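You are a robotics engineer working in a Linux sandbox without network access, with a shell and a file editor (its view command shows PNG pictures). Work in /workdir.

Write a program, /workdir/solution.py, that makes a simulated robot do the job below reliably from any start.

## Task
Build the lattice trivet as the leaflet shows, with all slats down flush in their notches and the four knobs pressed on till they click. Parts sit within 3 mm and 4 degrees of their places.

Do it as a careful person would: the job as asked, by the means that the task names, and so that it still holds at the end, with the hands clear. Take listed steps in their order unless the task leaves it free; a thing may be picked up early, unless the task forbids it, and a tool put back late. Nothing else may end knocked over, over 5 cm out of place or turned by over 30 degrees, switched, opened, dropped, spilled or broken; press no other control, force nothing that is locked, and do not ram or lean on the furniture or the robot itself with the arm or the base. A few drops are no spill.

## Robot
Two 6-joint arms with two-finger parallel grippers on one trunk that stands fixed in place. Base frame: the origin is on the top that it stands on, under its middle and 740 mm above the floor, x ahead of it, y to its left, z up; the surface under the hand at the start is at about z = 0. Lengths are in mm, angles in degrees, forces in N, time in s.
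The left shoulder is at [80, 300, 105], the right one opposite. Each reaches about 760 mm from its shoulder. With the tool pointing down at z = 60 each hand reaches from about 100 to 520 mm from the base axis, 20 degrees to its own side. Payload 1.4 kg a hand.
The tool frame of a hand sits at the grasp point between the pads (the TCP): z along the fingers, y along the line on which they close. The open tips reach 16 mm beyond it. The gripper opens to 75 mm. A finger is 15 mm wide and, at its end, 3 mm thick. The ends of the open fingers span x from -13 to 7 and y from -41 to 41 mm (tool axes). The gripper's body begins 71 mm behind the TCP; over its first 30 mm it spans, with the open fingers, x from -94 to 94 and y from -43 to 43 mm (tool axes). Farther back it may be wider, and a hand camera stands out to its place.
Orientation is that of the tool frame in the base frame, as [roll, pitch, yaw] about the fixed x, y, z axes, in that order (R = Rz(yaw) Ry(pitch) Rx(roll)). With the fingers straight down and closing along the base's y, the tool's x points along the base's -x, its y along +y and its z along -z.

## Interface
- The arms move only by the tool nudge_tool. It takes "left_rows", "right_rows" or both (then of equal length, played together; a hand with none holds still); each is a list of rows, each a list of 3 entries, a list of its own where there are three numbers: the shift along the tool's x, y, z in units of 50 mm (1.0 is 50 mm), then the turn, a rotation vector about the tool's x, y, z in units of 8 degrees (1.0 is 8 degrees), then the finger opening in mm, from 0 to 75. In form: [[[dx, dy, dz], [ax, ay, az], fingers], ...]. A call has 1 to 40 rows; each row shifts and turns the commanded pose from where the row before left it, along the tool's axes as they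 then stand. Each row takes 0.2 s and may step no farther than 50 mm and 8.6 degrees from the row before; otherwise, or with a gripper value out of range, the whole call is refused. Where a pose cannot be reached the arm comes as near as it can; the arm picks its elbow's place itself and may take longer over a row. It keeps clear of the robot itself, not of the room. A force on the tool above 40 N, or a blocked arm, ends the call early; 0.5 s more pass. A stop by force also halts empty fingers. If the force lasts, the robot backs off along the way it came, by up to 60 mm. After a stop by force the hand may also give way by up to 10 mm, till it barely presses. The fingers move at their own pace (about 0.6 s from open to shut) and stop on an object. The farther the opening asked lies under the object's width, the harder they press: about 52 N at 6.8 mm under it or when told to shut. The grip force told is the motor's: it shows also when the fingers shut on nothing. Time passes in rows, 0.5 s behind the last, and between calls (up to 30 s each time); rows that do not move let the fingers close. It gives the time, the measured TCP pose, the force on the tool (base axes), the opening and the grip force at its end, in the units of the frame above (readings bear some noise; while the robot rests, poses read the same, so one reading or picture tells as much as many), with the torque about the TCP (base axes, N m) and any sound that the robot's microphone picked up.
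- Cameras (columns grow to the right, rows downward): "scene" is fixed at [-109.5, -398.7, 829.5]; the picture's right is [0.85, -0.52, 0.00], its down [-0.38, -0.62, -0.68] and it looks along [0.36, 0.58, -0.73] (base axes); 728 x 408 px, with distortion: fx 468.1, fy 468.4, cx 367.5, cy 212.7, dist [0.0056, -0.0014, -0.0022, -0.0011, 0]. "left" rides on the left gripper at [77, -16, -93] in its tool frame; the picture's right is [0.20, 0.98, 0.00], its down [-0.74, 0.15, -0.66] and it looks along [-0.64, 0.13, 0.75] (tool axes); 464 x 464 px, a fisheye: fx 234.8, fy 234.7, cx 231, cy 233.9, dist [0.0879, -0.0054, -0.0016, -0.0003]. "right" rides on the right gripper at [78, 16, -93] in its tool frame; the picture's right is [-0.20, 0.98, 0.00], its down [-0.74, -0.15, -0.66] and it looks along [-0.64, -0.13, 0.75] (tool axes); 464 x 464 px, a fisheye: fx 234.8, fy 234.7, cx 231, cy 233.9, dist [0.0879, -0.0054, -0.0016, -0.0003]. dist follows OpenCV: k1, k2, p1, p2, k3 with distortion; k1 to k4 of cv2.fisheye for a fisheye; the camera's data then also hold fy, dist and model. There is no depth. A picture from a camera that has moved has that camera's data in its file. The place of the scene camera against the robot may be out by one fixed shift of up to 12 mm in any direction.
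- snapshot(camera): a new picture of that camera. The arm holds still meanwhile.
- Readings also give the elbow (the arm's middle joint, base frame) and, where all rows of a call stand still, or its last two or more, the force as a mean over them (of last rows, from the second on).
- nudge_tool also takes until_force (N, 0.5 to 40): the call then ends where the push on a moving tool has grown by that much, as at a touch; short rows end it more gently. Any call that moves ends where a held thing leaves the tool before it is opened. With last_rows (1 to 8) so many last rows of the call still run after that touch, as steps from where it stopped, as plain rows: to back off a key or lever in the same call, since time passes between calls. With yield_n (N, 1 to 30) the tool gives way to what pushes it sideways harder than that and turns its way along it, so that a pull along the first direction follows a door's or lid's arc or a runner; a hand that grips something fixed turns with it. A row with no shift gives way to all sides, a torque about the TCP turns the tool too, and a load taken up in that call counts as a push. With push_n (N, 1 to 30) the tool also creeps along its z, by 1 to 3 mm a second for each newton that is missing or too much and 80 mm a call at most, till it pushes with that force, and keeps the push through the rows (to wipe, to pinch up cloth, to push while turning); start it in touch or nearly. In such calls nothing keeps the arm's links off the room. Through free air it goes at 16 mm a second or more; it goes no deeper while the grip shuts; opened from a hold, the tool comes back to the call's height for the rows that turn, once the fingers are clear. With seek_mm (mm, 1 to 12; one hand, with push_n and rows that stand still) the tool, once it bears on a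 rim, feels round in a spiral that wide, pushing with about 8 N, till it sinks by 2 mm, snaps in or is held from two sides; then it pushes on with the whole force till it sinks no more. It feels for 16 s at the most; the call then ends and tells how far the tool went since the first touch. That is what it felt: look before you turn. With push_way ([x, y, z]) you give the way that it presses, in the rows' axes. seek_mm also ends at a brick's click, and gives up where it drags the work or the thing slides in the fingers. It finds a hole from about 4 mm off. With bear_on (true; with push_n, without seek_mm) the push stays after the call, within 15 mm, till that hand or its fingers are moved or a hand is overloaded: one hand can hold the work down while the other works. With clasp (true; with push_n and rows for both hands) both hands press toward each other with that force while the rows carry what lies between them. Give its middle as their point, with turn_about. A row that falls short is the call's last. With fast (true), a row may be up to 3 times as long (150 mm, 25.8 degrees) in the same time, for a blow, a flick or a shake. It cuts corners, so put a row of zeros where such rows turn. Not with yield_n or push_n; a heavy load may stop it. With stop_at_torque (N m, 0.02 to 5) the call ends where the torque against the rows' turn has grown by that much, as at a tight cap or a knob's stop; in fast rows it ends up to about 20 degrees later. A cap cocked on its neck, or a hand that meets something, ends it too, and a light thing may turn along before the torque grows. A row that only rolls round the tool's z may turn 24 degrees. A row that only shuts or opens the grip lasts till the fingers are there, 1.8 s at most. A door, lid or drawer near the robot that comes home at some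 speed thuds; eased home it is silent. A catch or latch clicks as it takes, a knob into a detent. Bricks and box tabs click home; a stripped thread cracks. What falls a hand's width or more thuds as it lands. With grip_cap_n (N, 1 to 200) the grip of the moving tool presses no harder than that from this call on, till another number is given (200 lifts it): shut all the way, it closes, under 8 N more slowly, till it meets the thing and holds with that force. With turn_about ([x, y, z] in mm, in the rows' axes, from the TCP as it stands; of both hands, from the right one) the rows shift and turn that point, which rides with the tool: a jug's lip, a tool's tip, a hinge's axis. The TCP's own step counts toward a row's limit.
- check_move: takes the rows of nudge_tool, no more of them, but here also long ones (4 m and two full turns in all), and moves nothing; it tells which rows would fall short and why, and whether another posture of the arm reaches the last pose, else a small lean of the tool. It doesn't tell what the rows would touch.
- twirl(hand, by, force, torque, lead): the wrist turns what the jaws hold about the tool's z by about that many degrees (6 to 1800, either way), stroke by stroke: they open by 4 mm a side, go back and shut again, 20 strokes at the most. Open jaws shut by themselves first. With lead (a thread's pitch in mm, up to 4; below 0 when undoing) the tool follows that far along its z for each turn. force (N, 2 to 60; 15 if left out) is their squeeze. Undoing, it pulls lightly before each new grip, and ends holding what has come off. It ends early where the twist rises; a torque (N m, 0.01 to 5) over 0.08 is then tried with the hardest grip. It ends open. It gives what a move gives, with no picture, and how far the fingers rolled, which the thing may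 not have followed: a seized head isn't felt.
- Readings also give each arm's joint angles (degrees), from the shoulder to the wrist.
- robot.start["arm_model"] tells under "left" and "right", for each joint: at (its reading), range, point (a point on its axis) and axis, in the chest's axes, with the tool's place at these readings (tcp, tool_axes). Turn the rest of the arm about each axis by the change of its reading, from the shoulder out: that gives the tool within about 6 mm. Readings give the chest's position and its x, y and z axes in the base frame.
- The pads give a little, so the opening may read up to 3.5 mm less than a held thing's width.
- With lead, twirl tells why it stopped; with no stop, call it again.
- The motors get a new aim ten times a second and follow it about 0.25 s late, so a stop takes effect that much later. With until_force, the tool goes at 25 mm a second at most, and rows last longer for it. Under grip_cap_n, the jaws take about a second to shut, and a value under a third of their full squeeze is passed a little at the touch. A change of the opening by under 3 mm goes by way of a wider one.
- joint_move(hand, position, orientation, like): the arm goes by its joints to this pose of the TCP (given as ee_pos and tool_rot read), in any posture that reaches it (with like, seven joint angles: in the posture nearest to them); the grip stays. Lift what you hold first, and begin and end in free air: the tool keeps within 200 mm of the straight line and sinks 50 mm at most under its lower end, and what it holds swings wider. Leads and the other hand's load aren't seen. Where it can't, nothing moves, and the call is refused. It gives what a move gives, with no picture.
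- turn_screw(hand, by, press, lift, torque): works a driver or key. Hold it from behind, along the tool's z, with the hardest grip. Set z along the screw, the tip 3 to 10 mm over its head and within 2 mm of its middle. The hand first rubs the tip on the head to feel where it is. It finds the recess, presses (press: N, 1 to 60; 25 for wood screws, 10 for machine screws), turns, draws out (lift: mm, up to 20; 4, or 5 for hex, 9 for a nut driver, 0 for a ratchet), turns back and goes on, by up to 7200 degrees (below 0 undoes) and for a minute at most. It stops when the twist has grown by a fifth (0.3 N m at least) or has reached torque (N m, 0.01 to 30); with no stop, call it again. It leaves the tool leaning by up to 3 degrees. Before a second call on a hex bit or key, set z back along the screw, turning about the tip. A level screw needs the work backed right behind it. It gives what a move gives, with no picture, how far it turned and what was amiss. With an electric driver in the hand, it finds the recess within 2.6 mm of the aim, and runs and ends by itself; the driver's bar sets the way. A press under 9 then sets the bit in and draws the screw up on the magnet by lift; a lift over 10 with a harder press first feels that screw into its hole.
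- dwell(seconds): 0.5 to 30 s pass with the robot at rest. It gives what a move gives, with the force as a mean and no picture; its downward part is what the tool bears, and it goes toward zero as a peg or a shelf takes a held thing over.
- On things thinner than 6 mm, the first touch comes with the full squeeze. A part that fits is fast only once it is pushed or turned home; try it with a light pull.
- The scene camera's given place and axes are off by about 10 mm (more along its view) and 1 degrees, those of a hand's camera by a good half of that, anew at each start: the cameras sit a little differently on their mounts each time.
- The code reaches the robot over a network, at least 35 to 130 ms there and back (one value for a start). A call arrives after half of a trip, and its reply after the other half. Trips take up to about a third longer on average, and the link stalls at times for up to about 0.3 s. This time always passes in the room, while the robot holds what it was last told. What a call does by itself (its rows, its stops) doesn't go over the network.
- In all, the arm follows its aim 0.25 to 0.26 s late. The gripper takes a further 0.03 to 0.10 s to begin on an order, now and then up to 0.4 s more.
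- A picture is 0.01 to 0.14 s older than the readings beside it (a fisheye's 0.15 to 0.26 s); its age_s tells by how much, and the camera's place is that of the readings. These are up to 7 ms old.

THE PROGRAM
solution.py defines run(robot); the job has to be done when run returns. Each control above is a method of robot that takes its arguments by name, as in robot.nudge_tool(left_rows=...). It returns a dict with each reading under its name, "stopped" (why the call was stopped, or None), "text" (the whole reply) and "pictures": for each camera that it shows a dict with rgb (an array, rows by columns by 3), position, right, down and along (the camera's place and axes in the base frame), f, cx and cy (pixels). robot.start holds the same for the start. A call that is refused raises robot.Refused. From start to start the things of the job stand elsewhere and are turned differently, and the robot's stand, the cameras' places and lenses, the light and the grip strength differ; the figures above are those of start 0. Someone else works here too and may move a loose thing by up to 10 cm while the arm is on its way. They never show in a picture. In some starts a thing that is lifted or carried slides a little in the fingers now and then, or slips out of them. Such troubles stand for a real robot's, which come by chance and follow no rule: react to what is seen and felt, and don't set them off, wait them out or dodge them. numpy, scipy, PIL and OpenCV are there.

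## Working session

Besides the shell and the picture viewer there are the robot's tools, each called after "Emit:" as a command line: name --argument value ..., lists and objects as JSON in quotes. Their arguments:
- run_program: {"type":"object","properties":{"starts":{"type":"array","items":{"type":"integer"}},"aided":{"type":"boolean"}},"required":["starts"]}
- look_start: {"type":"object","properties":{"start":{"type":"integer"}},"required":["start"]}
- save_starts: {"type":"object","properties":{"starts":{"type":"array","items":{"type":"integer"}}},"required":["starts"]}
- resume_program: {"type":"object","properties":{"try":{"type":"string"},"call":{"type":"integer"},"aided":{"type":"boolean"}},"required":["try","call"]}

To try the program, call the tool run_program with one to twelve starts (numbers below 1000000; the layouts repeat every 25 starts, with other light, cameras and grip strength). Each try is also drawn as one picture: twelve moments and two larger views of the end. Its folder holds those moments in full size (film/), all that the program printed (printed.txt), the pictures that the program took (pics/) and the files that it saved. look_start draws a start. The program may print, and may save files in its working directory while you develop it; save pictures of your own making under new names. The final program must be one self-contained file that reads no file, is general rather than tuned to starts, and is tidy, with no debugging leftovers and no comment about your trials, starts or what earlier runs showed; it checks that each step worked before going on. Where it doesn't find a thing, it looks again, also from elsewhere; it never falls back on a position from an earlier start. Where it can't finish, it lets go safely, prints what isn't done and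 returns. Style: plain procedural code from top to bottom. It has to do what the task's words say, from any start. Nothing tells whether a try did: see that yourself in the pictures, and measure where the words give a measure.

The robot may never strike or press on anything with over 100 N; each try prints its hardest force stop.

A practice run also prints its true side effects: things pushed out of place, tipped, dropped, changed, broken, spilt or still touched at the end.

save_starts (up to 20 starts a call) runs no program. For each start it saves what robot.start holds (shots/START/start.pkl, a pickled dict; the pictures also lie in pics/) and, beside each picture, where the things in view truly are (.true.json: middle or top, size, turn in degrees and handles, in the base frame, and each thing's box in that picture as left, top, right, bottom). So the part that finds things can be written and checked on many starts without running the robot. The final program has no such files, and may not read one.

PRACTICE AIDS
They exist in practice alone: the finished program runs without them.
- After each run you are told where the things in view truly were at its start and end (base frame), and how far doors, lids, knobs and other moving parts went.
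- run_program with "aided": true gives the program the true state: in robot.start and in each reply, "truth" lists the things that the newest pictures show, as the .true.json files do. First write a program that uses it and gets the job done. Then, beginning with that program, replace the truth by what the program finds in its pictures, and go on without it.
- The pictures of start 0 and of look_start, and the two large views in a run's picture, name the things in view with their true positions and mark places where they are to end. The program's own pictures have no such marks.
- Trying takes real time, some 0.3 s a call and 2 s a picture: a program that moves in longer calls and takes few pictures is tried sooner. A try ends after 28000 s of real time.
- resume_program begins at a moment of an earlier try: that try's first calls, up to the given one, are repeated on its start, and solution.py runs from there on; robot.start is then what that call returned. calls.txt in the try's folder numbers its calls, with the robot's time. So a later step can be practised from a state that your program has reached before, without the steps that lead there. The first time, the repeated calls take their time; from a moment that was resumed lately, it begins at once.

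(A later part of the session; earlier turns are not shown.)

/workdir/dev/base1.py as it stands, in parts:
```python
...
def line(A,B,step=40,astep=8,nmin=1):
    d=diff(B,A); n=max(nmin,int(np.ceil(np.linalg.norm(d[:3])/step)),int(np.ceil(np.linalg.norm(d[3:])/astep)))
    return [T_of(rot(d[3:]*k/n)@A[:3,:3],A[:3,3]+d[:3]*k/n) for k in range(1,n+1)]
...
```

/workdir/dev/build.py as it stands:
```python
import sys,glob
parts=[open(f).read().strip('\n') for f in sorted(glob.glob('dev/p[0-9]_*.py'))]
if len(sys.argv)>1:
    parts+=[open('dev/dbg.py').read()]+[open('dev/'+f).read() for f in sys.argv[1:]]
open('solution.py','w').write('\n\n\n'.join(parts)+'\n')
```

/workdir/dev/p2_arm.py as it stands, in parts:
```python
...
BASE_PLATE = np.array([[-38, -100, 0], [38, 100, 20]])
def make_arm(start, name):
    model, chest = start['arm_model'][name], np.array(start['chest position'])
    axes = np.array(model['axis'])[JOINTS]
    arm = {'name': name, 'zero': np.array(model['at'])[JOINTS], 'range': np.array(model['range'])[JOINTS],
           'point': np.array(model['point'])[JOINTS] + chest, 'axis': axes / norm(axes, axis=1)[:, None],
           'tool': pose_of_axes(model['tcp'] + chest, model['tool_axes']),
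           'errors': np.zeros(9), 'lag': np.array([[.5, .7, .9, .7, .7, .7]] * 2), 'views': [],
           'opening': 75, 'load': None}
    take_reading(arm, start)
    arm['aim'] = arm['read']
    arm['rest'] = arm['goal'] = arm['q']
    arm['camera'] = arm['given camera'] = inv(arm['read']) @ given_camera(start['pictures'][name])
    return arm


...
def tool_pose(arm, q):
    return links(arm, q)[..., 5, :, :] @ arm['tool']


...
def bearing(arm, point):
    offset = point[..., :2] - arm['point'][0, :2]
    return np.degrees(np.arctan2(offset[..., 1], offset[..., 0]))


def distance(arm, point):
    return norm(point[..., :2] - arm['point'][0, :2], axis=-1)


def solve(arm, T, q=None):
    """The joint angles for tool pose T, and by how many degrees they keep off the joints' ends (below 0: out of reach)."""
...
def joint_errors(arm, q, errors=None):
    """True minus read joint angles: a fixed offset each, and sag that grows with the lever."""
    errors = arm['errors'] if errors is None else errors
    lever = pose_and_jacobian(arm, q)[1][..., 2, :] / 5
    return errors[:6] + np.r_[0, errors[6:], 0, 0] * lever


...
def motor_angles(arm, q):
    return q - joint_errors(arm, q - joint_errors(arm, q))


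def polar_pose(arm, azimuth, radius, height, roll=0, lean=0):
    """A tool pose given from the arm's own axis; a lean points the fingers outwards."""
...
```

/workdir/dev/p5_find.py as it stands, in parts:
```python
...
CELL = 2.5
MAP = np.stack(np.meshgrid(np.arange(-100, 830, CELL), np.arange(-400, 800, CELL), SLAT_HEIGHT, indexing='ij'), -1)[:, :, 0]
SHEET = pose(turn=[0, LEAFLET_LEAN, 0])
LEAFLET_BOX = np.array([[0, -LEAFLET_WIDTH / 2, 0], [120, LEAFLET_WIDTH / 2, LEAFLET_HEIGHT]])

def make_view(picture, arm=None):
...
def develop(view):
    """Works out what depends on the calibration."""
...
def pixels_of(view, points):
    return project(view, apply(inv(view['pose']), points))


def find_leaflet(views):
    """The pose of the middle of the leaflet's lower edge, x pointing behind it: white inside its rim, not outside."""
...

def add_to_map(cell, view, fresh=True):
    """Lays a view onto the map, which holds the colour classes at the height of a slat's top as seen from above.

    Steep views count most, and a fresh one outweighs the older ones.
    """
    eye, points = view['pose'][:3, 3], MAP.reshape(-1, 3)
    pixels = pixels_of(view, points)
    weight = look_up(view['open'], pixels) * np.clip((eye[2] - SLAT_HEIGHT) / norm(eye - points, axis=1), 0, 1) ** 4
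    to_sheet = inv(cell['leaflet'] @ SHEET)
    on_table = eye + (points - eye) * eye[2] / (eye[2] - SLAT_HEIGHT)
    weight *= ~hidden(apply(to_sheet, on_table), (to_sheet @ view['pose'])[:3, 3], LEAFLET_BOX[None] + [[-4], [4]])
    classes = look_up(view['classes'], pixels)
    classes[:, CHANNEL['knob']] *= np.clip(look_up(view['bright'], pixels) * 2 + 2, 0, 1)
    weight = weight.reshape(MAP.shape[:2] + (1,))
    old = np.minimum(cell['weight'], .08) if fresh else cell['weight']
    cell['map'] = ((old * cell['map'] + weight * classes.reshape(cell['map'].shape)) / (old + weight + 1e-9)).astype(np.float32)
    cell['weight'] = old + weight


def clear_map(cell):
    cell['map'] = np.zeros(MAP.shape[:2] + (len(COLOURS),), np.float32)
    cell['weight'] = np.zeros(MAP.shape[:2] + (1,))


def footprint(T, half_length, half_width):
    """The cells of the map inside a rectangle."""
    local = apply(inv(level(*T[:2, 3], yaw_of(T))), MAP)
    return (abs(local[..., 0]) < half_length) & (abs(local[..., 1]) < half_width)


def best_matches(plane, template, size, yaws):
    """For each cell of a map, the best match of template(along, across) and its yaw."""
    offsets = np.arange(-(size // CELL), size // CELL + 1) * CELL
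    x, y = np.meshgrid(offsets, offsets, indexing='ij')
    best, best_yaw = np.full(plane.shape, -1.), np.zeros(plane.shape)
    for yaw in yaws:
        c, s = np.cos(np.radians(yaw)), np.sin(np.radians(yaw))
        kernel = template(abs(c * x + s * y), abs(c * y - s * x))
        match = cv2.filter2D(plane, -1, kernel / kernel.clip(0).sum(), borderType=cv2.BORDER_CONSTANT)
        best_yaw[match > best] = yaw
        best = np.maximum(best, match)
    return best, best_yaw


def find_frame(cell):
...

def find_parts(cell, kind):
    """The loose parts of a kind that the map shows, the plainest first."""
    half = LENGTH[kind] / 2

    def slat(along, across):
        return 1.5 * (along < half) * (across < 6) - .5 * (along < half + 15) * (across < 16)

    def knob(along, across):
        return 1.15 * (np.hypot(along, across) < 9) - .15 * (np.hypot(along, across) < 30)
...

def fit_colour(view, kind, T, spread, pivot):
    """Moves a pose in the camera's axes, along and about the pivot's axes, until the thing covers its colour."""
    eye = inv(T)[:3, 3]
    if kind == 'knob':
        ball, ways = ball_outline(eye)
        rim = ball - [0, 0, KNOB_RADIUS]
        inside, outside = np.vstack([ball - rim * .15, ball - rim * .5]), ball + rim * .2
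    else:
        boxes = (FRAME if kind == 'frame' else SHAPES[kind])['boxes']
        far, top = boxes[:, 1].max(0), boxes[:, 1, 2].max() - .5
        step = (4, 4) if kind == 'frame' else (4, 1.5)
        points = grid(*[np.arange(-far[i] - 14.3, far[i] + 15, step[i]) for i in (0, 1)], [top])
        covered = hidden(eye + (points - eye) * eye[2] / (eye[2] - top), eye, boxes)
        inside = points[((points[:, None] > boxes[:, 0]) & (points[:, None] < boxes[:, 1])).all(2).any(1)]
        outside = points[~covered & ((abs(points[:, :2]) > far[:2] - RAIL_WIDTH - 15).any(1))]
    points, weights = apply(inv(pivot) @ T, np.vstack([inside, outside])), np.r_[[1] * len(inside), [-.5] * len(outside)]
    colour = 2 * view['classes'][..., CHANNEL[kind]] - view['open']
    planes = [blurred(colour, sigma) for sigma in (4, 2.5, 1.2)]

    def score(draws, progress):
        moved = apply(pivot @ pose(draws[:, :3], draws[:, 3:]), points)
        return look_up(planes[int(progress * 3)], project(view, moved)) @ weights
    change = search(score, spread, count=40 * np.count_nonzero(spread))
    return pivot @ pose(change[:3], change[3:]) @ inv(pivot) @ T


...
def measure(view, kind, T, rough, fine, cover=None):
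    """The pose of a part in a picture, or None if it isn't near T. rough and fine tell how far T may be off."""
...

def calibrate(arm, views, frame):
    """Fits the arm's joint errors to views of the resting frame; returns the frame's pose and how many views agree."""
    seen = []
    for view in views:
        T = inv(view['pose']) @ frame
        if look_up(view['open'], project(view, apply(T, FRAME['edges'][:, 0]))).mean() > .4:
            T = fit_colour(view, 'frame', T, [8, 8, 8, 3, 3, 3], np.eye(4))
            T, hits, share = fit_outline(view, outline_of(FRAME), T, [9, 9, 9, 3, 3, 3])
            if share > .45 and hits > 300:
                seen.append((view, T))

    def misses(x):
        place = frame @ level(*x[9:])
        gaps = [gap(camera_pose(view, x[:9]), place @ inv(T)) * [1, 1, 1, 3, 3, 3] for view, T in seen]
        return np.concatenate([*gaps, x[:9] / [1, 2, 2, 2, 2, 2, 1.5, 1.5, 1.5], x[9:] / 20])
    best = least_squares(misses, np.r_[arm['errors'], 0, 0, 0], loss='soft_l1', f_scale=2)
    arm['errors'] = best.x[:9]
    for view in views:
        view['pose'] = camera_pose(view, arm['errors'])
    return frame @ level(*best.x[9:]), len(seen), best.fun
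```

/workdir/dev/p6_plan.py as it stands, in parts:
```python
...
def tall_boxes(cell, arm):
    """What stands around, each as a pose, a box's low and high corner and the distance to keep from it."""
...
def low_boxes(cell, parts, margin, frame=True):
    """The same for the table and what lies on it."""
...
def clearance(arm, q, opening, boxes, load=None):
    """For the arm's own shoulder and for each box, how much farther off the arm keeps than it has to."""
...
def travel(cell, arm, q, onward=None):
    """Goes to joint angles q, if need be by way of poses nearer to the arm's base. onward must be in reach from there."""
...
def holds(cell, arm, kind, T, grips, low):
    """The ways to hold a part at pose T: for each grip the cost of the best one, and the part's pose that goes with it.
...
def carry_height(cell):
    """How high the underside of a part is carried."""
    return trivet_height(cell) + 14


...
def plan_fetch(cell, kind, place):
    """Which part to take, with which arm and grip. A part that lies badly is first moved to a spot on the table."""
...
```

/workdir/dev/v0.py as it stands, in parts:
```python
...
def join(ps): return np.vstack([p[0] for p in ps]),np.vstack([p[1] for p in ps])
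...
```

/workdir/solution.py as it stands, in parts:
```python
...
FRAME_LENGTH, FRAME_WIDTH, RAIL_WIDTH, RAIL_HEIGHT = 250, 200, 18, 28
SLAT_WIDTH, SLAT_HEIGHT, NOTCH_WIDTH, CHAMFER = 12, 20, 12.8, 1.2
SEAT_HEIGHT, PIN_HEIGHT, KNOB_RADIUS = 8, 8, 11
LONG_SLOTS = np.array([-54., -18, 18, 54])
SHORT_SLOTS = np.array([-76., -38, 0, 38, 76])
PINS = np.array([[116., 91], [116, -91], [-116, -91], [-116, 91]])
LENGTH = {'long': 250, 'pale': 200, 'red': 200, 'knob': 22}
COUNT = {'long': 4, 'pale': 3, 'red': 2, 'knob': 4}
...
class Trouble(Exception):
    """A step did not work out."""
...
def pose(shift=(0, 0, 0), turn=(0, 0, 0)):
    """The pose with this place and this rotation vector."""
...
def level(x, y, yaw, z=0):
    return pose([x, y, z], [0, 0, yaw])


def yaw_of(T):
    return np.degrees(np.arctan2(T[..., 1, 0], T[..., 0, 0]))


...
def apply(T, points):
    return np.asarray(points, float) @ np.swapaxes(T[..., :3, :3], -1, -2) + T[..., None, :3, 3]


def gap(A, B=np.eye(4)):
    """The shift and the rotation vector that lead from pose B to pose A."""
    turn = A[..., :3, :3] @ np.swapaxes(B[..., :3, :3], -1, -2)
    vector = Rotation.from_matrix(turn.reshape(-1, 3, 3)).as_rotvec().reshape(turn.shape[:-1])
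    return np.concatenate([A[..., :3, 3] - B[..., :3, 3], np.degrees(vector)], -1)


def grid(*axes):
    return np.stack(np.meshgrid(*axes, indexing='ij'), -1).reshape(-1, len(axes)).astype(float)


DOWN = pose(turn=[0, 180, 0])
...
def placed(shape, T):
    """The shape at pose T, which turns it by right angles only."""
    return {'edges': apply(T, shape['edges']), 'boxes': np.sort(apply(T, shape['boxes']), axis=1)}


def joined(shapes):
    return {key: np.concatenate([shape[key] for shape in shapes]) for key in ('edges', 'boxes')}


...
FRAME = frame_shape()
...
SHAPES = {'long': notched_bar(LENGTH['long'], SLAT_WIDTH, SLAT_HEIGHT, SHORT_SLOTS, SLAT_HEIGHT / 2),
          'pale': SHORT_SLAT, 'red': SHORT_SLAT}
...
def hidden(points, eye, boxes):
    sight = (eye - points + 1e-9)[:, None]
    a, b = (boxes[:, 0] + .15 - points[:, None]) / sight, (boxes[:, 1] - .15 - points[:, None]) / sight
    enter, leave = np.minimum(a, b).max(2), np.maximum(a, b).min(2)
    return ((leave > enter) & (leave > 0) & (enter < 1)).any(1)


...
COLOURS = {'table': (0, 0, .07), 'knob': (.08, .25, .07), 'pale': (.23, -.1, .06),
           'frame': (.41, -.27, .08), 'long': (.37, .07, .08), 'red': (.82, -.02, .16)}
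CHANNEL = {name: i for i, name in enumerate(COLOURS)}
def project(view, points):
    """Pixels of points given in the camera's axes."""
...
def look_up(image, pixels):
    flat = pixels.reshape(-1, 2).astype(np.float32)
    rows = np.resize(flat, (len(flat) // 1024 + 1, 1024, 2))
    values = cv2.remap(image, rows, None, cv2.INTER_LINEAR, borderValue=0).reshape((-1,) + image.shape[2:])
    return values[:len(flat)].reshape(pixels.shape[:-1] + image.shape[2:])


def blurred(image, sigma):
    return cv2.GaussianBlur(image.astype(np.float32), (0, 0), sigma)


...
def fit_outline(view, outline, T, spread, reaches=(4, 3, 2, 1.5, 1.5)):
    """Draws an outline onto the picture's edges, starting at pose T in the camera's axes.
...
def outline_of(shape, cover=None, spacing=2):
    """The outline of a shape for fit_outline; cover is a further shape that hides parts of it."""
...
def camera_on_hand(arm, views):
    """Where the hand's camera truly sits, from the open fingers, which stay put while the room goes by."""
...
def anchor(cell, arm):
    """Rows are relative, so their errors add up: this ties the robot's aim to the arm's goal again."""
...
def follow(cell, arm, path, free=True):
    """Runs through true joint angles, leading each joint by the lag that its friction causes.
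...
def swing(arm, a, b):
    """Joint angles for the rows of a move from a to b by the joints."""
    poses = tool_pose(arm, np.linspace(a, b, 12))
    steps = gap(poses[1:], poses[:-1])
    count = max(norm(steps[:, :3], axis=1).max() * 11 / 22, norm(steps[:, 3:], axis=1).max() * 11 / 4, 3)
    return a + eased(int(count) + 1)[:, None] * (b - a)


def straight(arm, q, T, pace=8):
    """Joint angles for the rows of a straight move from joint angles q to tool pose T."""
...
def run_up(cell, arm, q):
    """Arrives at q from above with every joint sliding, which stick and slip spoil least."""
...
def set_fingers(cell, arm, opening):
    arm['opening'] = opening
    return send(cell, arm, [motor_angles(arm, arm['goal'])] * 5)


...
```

```bash
cd /workdir; python3 - <<'EOF'
p='/workdir/dev/p5_find.py'; s=open(p).read()
a=s.index('def add_to_map'); b=s.index('def clear_map')
s=s[:a]+'''def add_to_map(cell, view, fresh=True):
    """Lays a view onto the map, which holds the colour classes at the height of a slat's top as seen from above.

    Steep views count most, and a fresh one outweighs the older ones.
    """
    eye = view['pose'][:3, 3]
    pixels = pixels_of(view, MAP)
    weight = look_up(view['open'], pixels) * np.clip((eye[2] - SLAT_HEIGHT) / norm(eye - MAP, axis=-1), 0, 1) ** 4
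    seen = weight > 1e-4
    on_table = eye + (MAP[seen] - eye) * eye[2] / (eye[2] - SLAT_HEIGHT)
    to_sheet = inv(cell['leaflet'] @ SHEET)
    covered = hidden(apply(to_sheet, on_table), (to_sheet @ view['pose'])[:3, 3], LEAFLET_BOX[None] + [[-4], [4]])
    robot = [MAST_FOOT] + [BASE_PLATE + cell[name]['point'][0] * [1, 1, 0] for name in ('left', 'right')]
    seen[seen] = ~(covered | hidden(on_table, eye, np.array(robot) + [[-5], [5]]))
    classes = look_up(view['classes'], pixels[seen])
    classes[:, CHANNEL['knob']] *= np.clip(look_up(view['bright'], pixels[seen]) * 2 + 2, 0, 1)
    new, old = weight[seen][:, None], cell['weight'][seen]
    if fresh:
        old = np.minimum(old, np.maximum(.03, .4 - 2 * new))
    cell['map'][seen] = (old * cell['map'][seen] + new * classes) / (old + new)
    cell['weight'][seen] = old + new


'''+s[b:]
a=s.index('def find_parts'); b=s.index('def fit_colour')
s=s[:a]+'''def table_top(cell):
    """The cells of the map that lie well within the table's edges."""
    _, labels, stats, _ = cv2.connectedComponentsWithStats((cell['map'][..., CHANNEL['table']] > .7).astype(np.uint8))
    bare = (labels > 0) & (stats[labels, cv2.CC_STAT_AREA] > 1500)
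    top = np.zeros(bare.shape, np.uint8)
    if bare.any():
        cv2.fillConvexPoly(top, cv2.convexHull(cv2.findNonZero(bare.astype(np.uint8))), 1)
    return cv2.erode(top, np.ones((13, 13))) > 0


def find_parts(cell, kind):
    """The loose parts of a kind that the map shows, the plainest first."""
    half = LENGTH[kind] / 2

    def slat(along, across):
        return 1.5 * (along < half) * (across < 6) - .5 * (along < half + 15) * (across < 16)

    def knob(along, across):
        return 1.15 * (np.hypot(along, across) < 9) - .15 * (np.hypot(along, across) < 30)

    plane = cell['map'][..., CHANNEL[kind]] - .3 * cell['map'][..., CHANNEL['table']]
    if kind == 'long':
        plane = plane + .5 * cell['map'][..., CHANNEL['frame']]
    plane[footprint(cell['frame'], FRAME_LENGTH / 2 + 3, FRAME_WIDTH / 2 + 3) | ~table_top(cell)] = -.3
    left, top, width, height = cv2.boundingRect((blurred(plane, 1) > .4).astype(np.uint8))
    window = np.s_[max(top - 8, 0):top + height + 8, max(left - 8, 0):left + width + 8]
    match, yaws = np.zeros((2,) + plane.shape)
    search_for = (knob, 30, [0]) if kind == 'knob' else (slat, half + 20, np.arange(0, 180, 2.5))
    match[window], yaws[window] = best_matches(plane[window], *search_for)
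    match[blurred(cell['map'][..., CHANNEL['table']], 35 / CELL) < .2] = 0
    for dud in cell['duds']:
        match[footprint(dud, 25, 15)] = 0
    parts = []
    while match.max() > .4 and len(parts) < COUNT[kind] + 2:
        best = np.unravel_index(np.argmax(match), match.shape)
        T = level(*MAP[best][:2], yaws[best])
        spine = apply(T, grid(np.linspace(-half, half, 20), [0], [0]))
        if all(np.mean(norm(spine[:, None] - part['spine'], axis=2).min(1) < 14) < .25 for part in parts):
            parts.append({'kind': kind, 'pose': T, 'match': match[best], 'spine': spine})
        match[footprint(T, half * .6 + 14, 16)] = 0
    return parts


def list_parts(cell):
    """Notes the loose parts that are left, of each kind no more than there can be."""
    cell['parts'] = []
    for kind, count in COUNT.items():
        count -= sum(built == kind for built, _ in cell['built'])
        cell['parts'] += find_parts(cell, kind)[:count] if count else []


'''+s[b:]
s=s.replace("borderType=cv2.BORDER_CONSTANT","borderType=cv2.BORDER_REPLICATE")
s=s.replace("LEAFLET_BOX = np","MAST_FOOT = np.array([[-50, -50, 0], [50, 50, 70]])\nLEAFLET_BOX = np")
s=s.replace('''def calibrate(arm, views, frame):
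    """Fits the arm's joint errors to views of the resting frame; returns the frame's pose and how many views agree."""''','''def calibrate(arm, views, frame, doubt):
    """Fits the arm's joint errors to views of the resting frame, whose place is known within doubt.

    Returns the frame's pose and in how many views it was seen.
    """''').replace("x[9:] / 20]","x[9:] / doubt]").replace("len(seen), best.fun","len(seen)")
open(p,'w').write(s)
p='/workdir/dev/p2_arm.py'; s=open(p).read()
s=s.replace("'views': [],\n           'opening'","\n           'known': False, 'opening'").replace("* 2), \n","* 2),\n")
s=s.replace("    arm['rest'] = arm['goal'] = arm['q']\n","    arm['goal'] = arm['q']\n")
open(p,'w').write(s)
EOF
cat > dev/p7_steps.py <<'EOF'
# ---------------------------------------------------------------- looking round

def snapshot(cell, arm):
    return make_view(cell['robot'].snapshot(camera=arm['name'])['pictures'][arm['name']], arm)


def without_load(view, load):
    """The view with the held part blanked out."""
    half = LENGTH[load['kind']] / 2 + 2
    side = max(SLAT_WIDTH / 2, half * (load['kind'] == 'knob')) + 1
    corners = grid(np.linspace(-half, half, 26), [-side, side], [-1, SLAT_HEIGHT + 2])
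    pixels = project(view, apply(inv(view['arm']['camera']) @ load['pose'], corners)).round().astype(np.int32)
    mask = view['open'].copy()
    for first in range(0, len(pixels) - 4, 4):
        cv2.fillConvexPoly(mask, cv2.convexHull(pixels[first:first + 8]), 0)
    return dict(view, open=mask, classes=view['classes'] * mask[..., None])


def look(cell, arm):
    """A new picture from a hand, which also goes onto the map."""
    view = snapshot(cell, arm)
    add_to_map(cell, without_load(view, arm['load']) if arm['load'] else view)
    return view


def tour(cell, arm):
    """Pictures from all round an arm's base."""
    stops = {'left': [(100, 0), (70, 0), (50, -80), (40, 0), (10, 0), (-20, 0), (-30, 80), (-45, 0), (-70, 0)],
             'right': [(12, 0), (35, 0), (52, -20), (70, 0), (65, 30)]}[arm['name']]
    arm['opening'], views = 75, []
    for azimuth, roll in stops:
        q, spare = solve(arm, polar_pose(arm, azimuth, 285 if roll == 0 else 260, 150, roll))
        room = clearance(arm, q, 75, tall_boxes(cell, arm)).min()
        if spare > 0 and room > 10:
            travel(cell, arm, q)
            views.append(snapshot(cell, arm))
    return views


def get_to_know(cell, arm):
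    """Finds out where an arm's camera sits and how its joints err, and maps what is round it."""
    place = arm['pose'][:3, 3]
    drawn_in = polar_pose(arm, bearing(arm, place), min(distance(arm, place), 260), max(place[2], 150), arm['q'][5])
    follow(cell, arm, swing(arm, arm['goal'], solve(arm, drawn_in)[0]))
    arm['rest'] = arm['goal']
    views = tour(cell, arm)
    arm['camera'], share = camera_on_hand(arm, views)
    if share < .6:
        raise Trouble('the %s camera does not show its fingers' % arm['name'])
    for view in views:
        develop(view)
    first = cell['frame'] is None
    if first:
        for view in views:
            add_to_map(cell, view, False)
        cell['frame'] = find_frame(cell)
    angles = motor_angles(arm, arm['goal'])
    frame, count = calibrate(arm, views, cell['frame'], 20 if first else 1)
    arm['goal'] = angles + joint_errors(arm, angles)
    if count < 2:
        raise Trouble('the %s camera does not show the frame' % arm['name'])
    if first:
        cell['frame'] = frame
        cell['leaflet'] = find_leaflet(views)[0]
        clear_map(cell)
    for view in views:
        add_to_map(cell, view, not first)
    arm['known'] = True
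    list_parts(cell)


def see_frame(cell, view):
    """The frame's pose as a view shows it."""
    cover = [placed(SHAPES[kind], place) for kind, place in cell['built'] if kind != 'knob']
    outline = outline_of(FRAME, joined(cover) if cover else None)
    for rough in ([0] * 6, [4, 4, 2, 0, 0, 2], [25, 25, 3, 0, 0, 8]):
        T = inv(view['pose']) @ cell['frame']
        if any(rough):
            T = fit_colour(view, 'frame', T, rough, T)
        T, hits, share = fit_outline(view, outline, T, [4, 4, 3, 1, 1, 2], (6, 4, 3, 2, 1.5, 1.5))
        if hits > 150 and share > .55:
            T = view['pose'] @ T
            cell['frame'] = level(*T[:2, 3], yaw_of(T))
            return T
    raise Trouble('the frame is not where it was')


# ---------------------------------------------------------------- taking and putting down

def raised(T, height):
    return pose([0, 0, height]) @ T


def go_over(cell, arm, T, grip):
    """Travels to the carrying height over a part's pose T."""
    q = solve(arm, raised(T, carry_height(cell) - T[2, 3]) @ grip)[0]
    travel(cell, arm, q, straight(arm, q, T @ grip))


def move(cell, arm, T, pace=8, free=True):
    return follow(cell, arm, straight(arm, arm['goal'], T, pace), free)


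def take(cell, plan, view):
    """Closes in on the part under the hand and lifts it."""
    arm, kind, grip, T = plan['arm'], plan['part']['kind'], plan['grip'], plan['pose']
    T = measure(view, kind, T, [5, 3, 0, 0, 0, 2 * (kind != 'knob')], [3, 3, 2, .5, .5, 1])
    if T is None:
        cell['duds'].append(plan['pose'])
        raise Trouble('what looked like a %s part is none' % kind)
    arm['opening'] = GAPE[kind] + 12
    move(cell, arm, raised(T, 24) @ grip)
    closer = measure(look(cell, arm), kind, T, [3, 2, 0, 0, 0, kind != 'knob'], [2, 2, 2, .5, .5, 1])
    if closer is None:
        raise Trouble('the part has gone')
    set_fingers(cell, arm, GAPE[kind])
    move(cell, arm, closer @ grip, 5)
    set_fingers(cell, arm, 0)
    if not -4.5 < arm['width'] - (2 * KNOB_RADIUS if kind == 'knob' else SLAT_WIDTH) < 1.5:
        raise Trouble('the fingers closed to %.1f mm' % arm['width'])
    arm['load'] = {'kind': kind, 'pose': inv(arm['pose']) @ closer}
    arm['load']['pose'] = np.array(inv(grip))
    arm['load']['pose'][:3, 3] += (gap(inv(arm['pose']) @ closer, inv(grip))[:3] * [1, 0, 1])
    cell['parts'] = [part for part in cell['parts'] if part is not plan['part']]
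    cell['map'][footprint(closer, LENGTH[kind] / 2 + 6, 14)] = np.eye(len(COLOURS))[CHANNEL['table']]
    move(cell, arm, raised(closer, carry_height(cell)) @ grip)


def put_down(cell, arm, spot):
    kind, grip = arm['load']['kind'], inv(arm['load']['pose'])
    T = holds(cell, arm, kind, spot, grip[None], low_boxes(cell, cell['parts'], 1))[1][0]
    go_over(cell, arm, T, grip)
    move(cell, arm, raised(T, -2) @ grip, 6, False)
    let_go(cell, arm)
    look(cell, arm)
    list_parts(cell)


def let_go(cell, arm):
    """Opens the fingers and rises clear of everything."""
    set_fingers(cell, arm, GAPE[arm['load']['kind']] if arm['load'] else max(arm['opening'], 28))
    arm['load'] = None
    T = tool_pose(arm, arm['goal'])
    move(cell, arm, raised(T, max(carry_height(cell) + 19 - T[2, 3], 0)))
    set_fingers(cell, arm, 75)


def fetch(cell, kind, place):
    """Gets a part of this kind into the left hand, held so that it can go to its place."""
    view = None
    for _ in range(12):
        plan = plan_fetch(cell, kind, place)
        if plan is None:
            raise Trouble('no %s part is within reach' % kind)
        arm = plan['arm']
        other = cell['right' if arm['name'] == 'left' else 'left']
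        if other['known'] and abs(other['goal'] - other['rest']).max() > 3:
            travel(cell, other, other['rest'])
        if not arm['known']:
            get_to_know(cell, arm)
            continue
        way = gap(raised(plan['pose'], carry_height(cell)) @ plan['grip'], arm['pose'])
        if view is None or view['arm'] is not arm or norm(way[:3]) > 25 or norm(way[3:]) > 16:
            arm['opening'] = 75
            go_over(cell, arm, plan['pose'], plan['grip'])
            view = look(cell, arm)
            list_parts(cell)
            continue
        take(cell, plan, view)
        if plan['spot'] is None:
            return
        put_down(cell, arm, plan['spot'])
        view = None
    raise Trouble('no %s part could be taken' % kind)


# ---------------------------------------------------------------- fitting

def see_load(view, arm, cover=None):
    """Notes how the part sits in the fingers."""
    load = arm['load']
    tool = view['pose'] @ inv(arm['camera'])
    T = measure(view, load['kind'], tool @ load['pose'], [0] * 6, [2, 1, 2, 1, 1.5, .7], cover)
    if T is None:
        raise Trouble('the part is not in the fingers as it should be')
    load['pose'] = inv(tool) @ T
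    return T


def see_both(cell, arm, place):
    """The held part's place in the frame, and how far off that the part is, in the place's axes."""
    view = look(cell, arm)
    held = see_load(view, arm)
    target = see_frame(cell, without_load(view, arm['load'])) @ place
    return target, gap(inv(target) @ held)


def fit_part(cell, kind, place):
    arm = cell['left']
    grip = inv(arm['load']['pose'])
    T = holds(cell, arm, kind, cell['frame'] @ place, grip[None], low_boxes(cell, [], 1, False))[1][0]
    place = inv(cell['frame']) @ T
    go_over(cell, arm, T, grip)
    anchor(cell, arm)
    target, miss = see_both(cell, arm, place)
    hover = (PIN_HEIGHT if kind == 'knob' else SLAT_HEIGHT) + 5
    for _ in range(6):
        run_up(cell, arm, solve(arm, raised(target, hover) @ inv(arm['load']['pose']), arm['goal'])[0])
        target, miss = see_both(cell, arm, place)
        if abs(miss[1]) + np.radians(abs(miss[5])) * LENGTH[kind] / 2 < .8 and abs(miss[0]) < .8:
            break
    move(cell, arm, raised(target, hover - 14) @ inv(arm['load']['pose']), 3, False)
    target, miss = see_both(cell, arm, place)
    move(cell, arm, raised(target, -2 if kind != 'knob' else -15) @ inv(arm['load']['pose']), 3, False)
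    target, miss = see_both(cell, arm, place)
    let_go(cell, arm)
    cell['built'].append((kind, np.round(place)))
    look(cell, arm)
EOF
cat > dev/p8_run.py <<'EOF'
# ---------------------------------------------------------------- the job

JOBS = ([('long', level(0, y, 0, SEAT_HEIGHT)) for y in LONG_SLOTS]
        + [('pale', level(x, 0, 90, SEAT_HEIGHT)) for x in SHORT_SLOTS[::2]]
        + [('red', level(x, 0, 90, SEAT_HEIGHT)) for x in SHORT_SLOTS[1::2]]
        + [('knob', level(x, y, 0, RAIL_HEIGHT)) for x, y in PINS])


def set_up(robot):
    cell = {'robot': robot, 'frame': None, 'parts': [], 'built': [], 'duds': [],
            'left': make_arm(robot.start, 'left'), 'right': make_arm(robot.start, 'right')}
    clear_map(cell)
    pictures = robot.start['pictures']
    cell['leaflet'] = find_leaflet([make_view(picture, cell.get(name)) for name, picture in pictures.items()])[0]
    get_to_know(cell, cell['left'])
    return cell


def run(robot):
    cell = set_up(robot)
    for kind, place in JOBS:
        fetch(cell, kind, place)
        fit_part(cell, kind, place)
EOF
cat > dev/dbg.py <<'EOF'


# ================================================================ practice only
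import pickle, traceback, time, copy, builtins
np.set_printoptions(precision=2, suppress=True, linewidth=200)
LOG, DBG = [], {'clock': 0, 'n': 0, 'calls': 0, 'cell': None, 'pics': 0}
TXT = open('log.txt', 'w')


def print(*a):
    builtins.print('%4.0f c%d' % (DBG['clock'], DBG['calls']), *a, file=TXT, flush=True)


def note(tag, **kw):
    LOG.append((tag, copy.deepcopy(kw)))


def save_log():
    pickle.dump(LOG, open('log.pkl', 'wb'))


def slim(view):
    return {k: view[k] for k in ('pose', 'dist', 'model', 'f', 'fy', 'cx', 'cy', 'opening', 'id', 'read q') if k in view}


def state(cell):
    return {k: v for k, v in cell.items() if k not in ('robot', 'map', 'weight')}


class Spy:
    def __init__(self, robot):
        self.robot, self.start, self.Refused = robot, robot.start, robot.Refused

    def __getattr__(self, name):
        def call(**kw):
            DBG['calls'] += 1
            r = getattr(self.robot, name)(**kw)
            DBG['clock'] = r.get('clock', DBG['clock'])
            DBG['last'] = r
            if name == 'snapshot':
                p = r['pictures'][kw['camera']]
                p['id'] = DBG['pics'] = DBG['calls']
                cv2.imwrite('v%04d.png' % p['id'], p['rgb'][..., ::-1])
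                if r.get('truth'): note('truth', id=p['id'], things=r['truth'])
            if name == 'check_move' and 'short' in r['text']: print('   check:', r['text'][-200:])
            if r.get('stopped'): print('   STOP', r['stopped'])
            extra = [l for l in r['text'].split('\n') if any(w in l.lower() for w in ('sound', 'click', 'thud', 'heard', 'short', 'left the', 'seek', 'sank'))]
            if extra and name != 'check_move': print('   TEXT', extra)
            return r
        return call


def traced(name, after):
    f = globals().get(name)
    if f is None: return

    def g(*a, **k):
        t = time.process_time()
        try:
            r = f(*a, **k)
        except Trouble as e:
            print(name, 'TROUBLE', e)
            raise
        DBG['cpu'] = time.process_time() - t
        after(r, *a, **k)
        return r
    globals()[name] = g


def place_text(T):
    return '(%.0f,%.0f,%.0f)' % (*T[:2, 3], yaw_of(T))


def grip_text(g):
    return 'x%d/l%d' % (round((g @ [-2.5, 0, 9, 1])[0]), round(gap(inv(DOWN) @ g)[4]))


def _follow(r, cell, arm, path, free=True):
    print('   move', len(path), 'z%.0f' % tool_pose(arm, arm['goal'])[2, 3], 'miss', gap(arm['pose'], tool_pose(arm, arm['goal'])), 'F', r[arm['name'] + '_contact_force'], 'w', arm['width'])
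    note('move', id=DBG['calls'], arm=arm['name'], path=np.array(path), q=arm['q'], lag=arm['lag'], free=free)


def _fit(r, view, outline, T, spread, reaches=None):
    if 'id' in view:
        pts = outline(inv(r[0])[:3, 3])[0]
        note('fit', view=slim(view), T0=T, T=r[0], hits=r[1], share=r[2], pts=pts.astype(np.float16))
        print('      fit v%d n%d hits %d share %.2f' % (view['id'], len(pts), r[1], r[2]), gap(inv(T) @ r[0]))


def _state(r, cell, *a, **k):
    DBG['cell'] = cell
    note('state', id=DBG['calls'], cell=state(cell), map=(cell['map'] * 255).astype(np.uint8) if DBG.get('maps') else None)


def _list(r, cell):
    DBG['cell'] = cell
    print('   parts', ' '.join('%s%s%.2f' % (p['kind'][0], place_text(p['pose']), p['match']) for p in cell['parts']), 'cpu %.1f' % DBG['cpu'])
    im = (cell['map'] @ np.array([[60, 90, 60], [255, 255, 255], [0, 255, 255], [0, 128, 255], [255, 0, 0], [0, 0, 255]], np.float32)).astype(np.uint8)
    for p in cell['parts']:
        a, b = [tuple(int(v) for v in np.round((x[:2] - MAP[0, 0, :2]) / CELL)[::-1]) for x in p['spine'][[0, -1]]]
        cv2.line(im, a, b, (255, 0, 255), 1)
    cv2.imwrite('m%04d.png' % DBG['calls'], im[::-1, ::-1])


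traced('follow', _follow)
traced('fit_outline', _fit)
traced('list_parts', _list)
traced('get_to_know', lambda r, cell, arm: (print('KNOWN', arm['name'], arm['errors'], 'cam', gap(arm['camera'], arm['given camera']), 'frame', place_text(cell['frame']), 'leaflet', place_text(cell['leaflet'])), _state(r, cell)))
traced('plan_fetch', lambda p, cell, kind, place: print('PLAN', kind, p and (p['arm']['name'], place_text(p['pose']), grip_text(p['grip']), 'cost %.0f' % p['cost'], p['spot'] is not None and place_text(p['spot'])), 'cpu %.1f' % DBG['cpu']))
traced('take', lambda r, cell, plan, view: (print('TAKEN', plan['arm']['width'], gap(plan['arm']['load']['pose'], inv(plan['grip']))), _state(r, cell)))
traced('colour_share', lambda r, view, kind, T: print('      colour', kind, '%.2f seen %.2f' % r))
traced('see_both', lambda r, cell, arm, place: print('  MISS', r[1], 'frame', place_text(cell['frame']), 'load', gap(inv(arm['load']['pose']), DOWN)))
traced('fit_part', lambda r, cell, kind, place: (print('FITTED', kind), _state(r, cell)))
traced('travel', lambda *a, **k: None)
_run = run


def run(robot):
    note('start', s=robot.start)
    try:
        (main if 'main' in globals() else _run)(Spy(robot))
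    except Exception:
        print(traceback.format_exc())
    finally:
        print('END cpu %.0f' % time.process_time())
        save_log()
EOF
cat > dev/x_one.py <<'EOF'
def main(robot):
    cell = set_up(robot)
    for kind, place in JOBS[:2]:
        fetch(cell, kind, place)
        fit_part(cell, kind, place)
EOF
python3 dev/build.py x_one.py; python3 -c "import ast;ast.parse(open('solution.py').read())"
```

```text
(no output)
```

Emit:
run_program --starts '[0,5]' --aided true

```text
start 0: the program ran to its end; ended at 219 s after 93 calls; force stops 0; side effects: none; picture: runs/013_start0/film.png
truly, at the start (base frame, mm): trivet frame middle [246.0, 233.0, 18.0], turned -95.0 degrees; long slat middle [111.0, 503.0, 10.0], turned -90.0 degrees; long slat middle [175.0, 542.0, 10.0], turned -104.0 degrees; long slat middle [259.0, 546.0, 10.0], turned -80.0 degrees; long slat middle [313.0, 512.0, 10.0], turned -90.0 degrees; short slat middle [238.0, -76.0, 10.0], turned -3.0 degrees; short slat middle [272.0, 66.0, 10.0], turned 6.0 degrees; short slat middle [272.0, 12.0, 10.0], turned -1.0 degrees; short slat middle [272.0, -138.0, 10.0], turned -4.0 degrees; short slat middle [258.0, -28.0, 10.0], turned -5.0 degrees; corner knob middle [435.0, 531.0, 11.0], turned 125.0 degrees; corner knob middle [434.0, 429.0, 11.0], turned 57.0 degrees; corner knob middle [359.0, 482.0, 11.0], turned 67.0 degrees; corner knob middle [349.0, 429.0, 11.0], turned 111.0 degrees; tall glass middle [618.0, -279.0, 75.0], turned -70.0 degrees; leaflet middle [548.0, 110.0, 133.0], turned -80.0 degrees
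truly, at the end (base frame, mm): trivet frame middle [245.0, 233.0, 18.0], turned -95.0 degrees; long slat middle [263.0, 232.0, 18.0], turned 85.0 degrees; long slat middle [302.0, 228.0, 32.0], turned 85.0 degrees; long slat middle [259.0, 546.0, 10.0], turned -80.0 degrees; long slat middle [313.0, 512.0, 10.0], turned -90.0 degrees; short slat middle [238.0, -76.0, 10.0], turned -3.0 degrees; short slat middle [272.0, 66.0, 10.0], turned 6.0 degrees; short slat middle [272.0, 12.0, 10.0], turned -1.0 degrees; short slat middle [272.0, -138.0, 10.0], turned -4.0 degrees; short slat middle [258.0, -28.0, 10.0], turned -5.0 degrees; corner knob middle [359.0, 482.0, 11.0], turned 67.0 degrees; tall glass middle [618.0, -279.0, 75.0], turned -70.0 degrees; art brush middle [627.0, -261.0, 125.0], turned 25.0 degrees; art brush middle [631.0, -296.0, 126.0], turned -52.0 degrees; art brush middle [637.0, -269.0, 126.0], turned 28.0 degrees; art brush middle [638.0, -287.0, 126.0], turned -20.0 degrees

start 5: the program ran to its end; ended at 218 s after 96 calls; force stops 0; side effects: none; picture: runs/013_start5/film.png
truly, at the start (base frame, mm): trivet frame middle [283.0, 131.0, 18.0], turned -81.0 degrees; long slat middle [146.0, 410.0, 10.0], turned -96.0 degrees; long slat middle [196.0, 429.0, 10.0], turned -86.0 degrees; long slat middle [270.0, 439.0, 10.0], turned -96.0 degrees; long slat middle [328.0, 423.0, 10.0], turned -89.0 degrees; short slat middle [269.0, -165.0, 10.0], turned 0.0 degrees; short slat middle [252.0, -40.0, 10.0], turned -5.0 degrees; short slat middle [270.0, -86.0, 10.0], turned 2.0 degrees; short slat middle [350.0, -249.0, 10.0], turned 1.0 degrees; short slat middle [230.0, -127.0, 10.0], turned 1.0 degrees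; corner knob middle [469.0, 444.0, 11.0], turned 99.0 degrees; corner knob middle [431.0, 409.0, 11.0], turned 92.0 degrees; corner knob middle [366.0, 367.0, 11.0], turned 76.0 degrees; corner knob middle [366.0, 304.0, 11.0], turned 98.0 degrees; art brush middle [627.0, -361.0, 125.0], turned 25.0 degrees; tall glass middle [618.0, -379.0, 75.0], turned -70.0 degrees
truly, at the end (base frame, mm): trivet frame middle [283.0, 131.0, 18.0], turned -81.0 degrees; long slat middle [146.0, 410.0, 10.0], turned -96.0 degrees; long slat middle [337.0, 140.0, 18.0], turned 99.0 degrees; long slat middle [302.0, 134.0, 29.0], turned 98.0 degrees; long slat middle [328.0, 423.0, 10.0], turned -89.0 degrees; short slat middle [269.0, -165.0, 10.0], turned 0.0 degrees; short slat middle [252.0, -40.0, 10.0], turned -5.0 degrees; short slat middle [270.0, -86.0, 10.0], turned 2.0 degrees; short slat middle [350.0, -249.0, 10.0], turned 1.0 degrees; short slat middle [230.0, -127.0, 10.0], turned 1.0 degrees; corner knob middle [431.0, 409.0, 11.0], turned 92.0 degrees; corner knob middle [366.0, 304.0, 11.0], turned 98.0 degrees; leaflet middle [540.0, 119.0, 133.0], turned -92.0 degrees; art brush middle [627.0, -361.0, 125.0], turned 25.0 degrees; tall glass middle [618.0, -379.0, 75.0], turned -70.0 degrees; art brush middle [637.0, -369.0, 126.0], turned 28.0 degrees
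```

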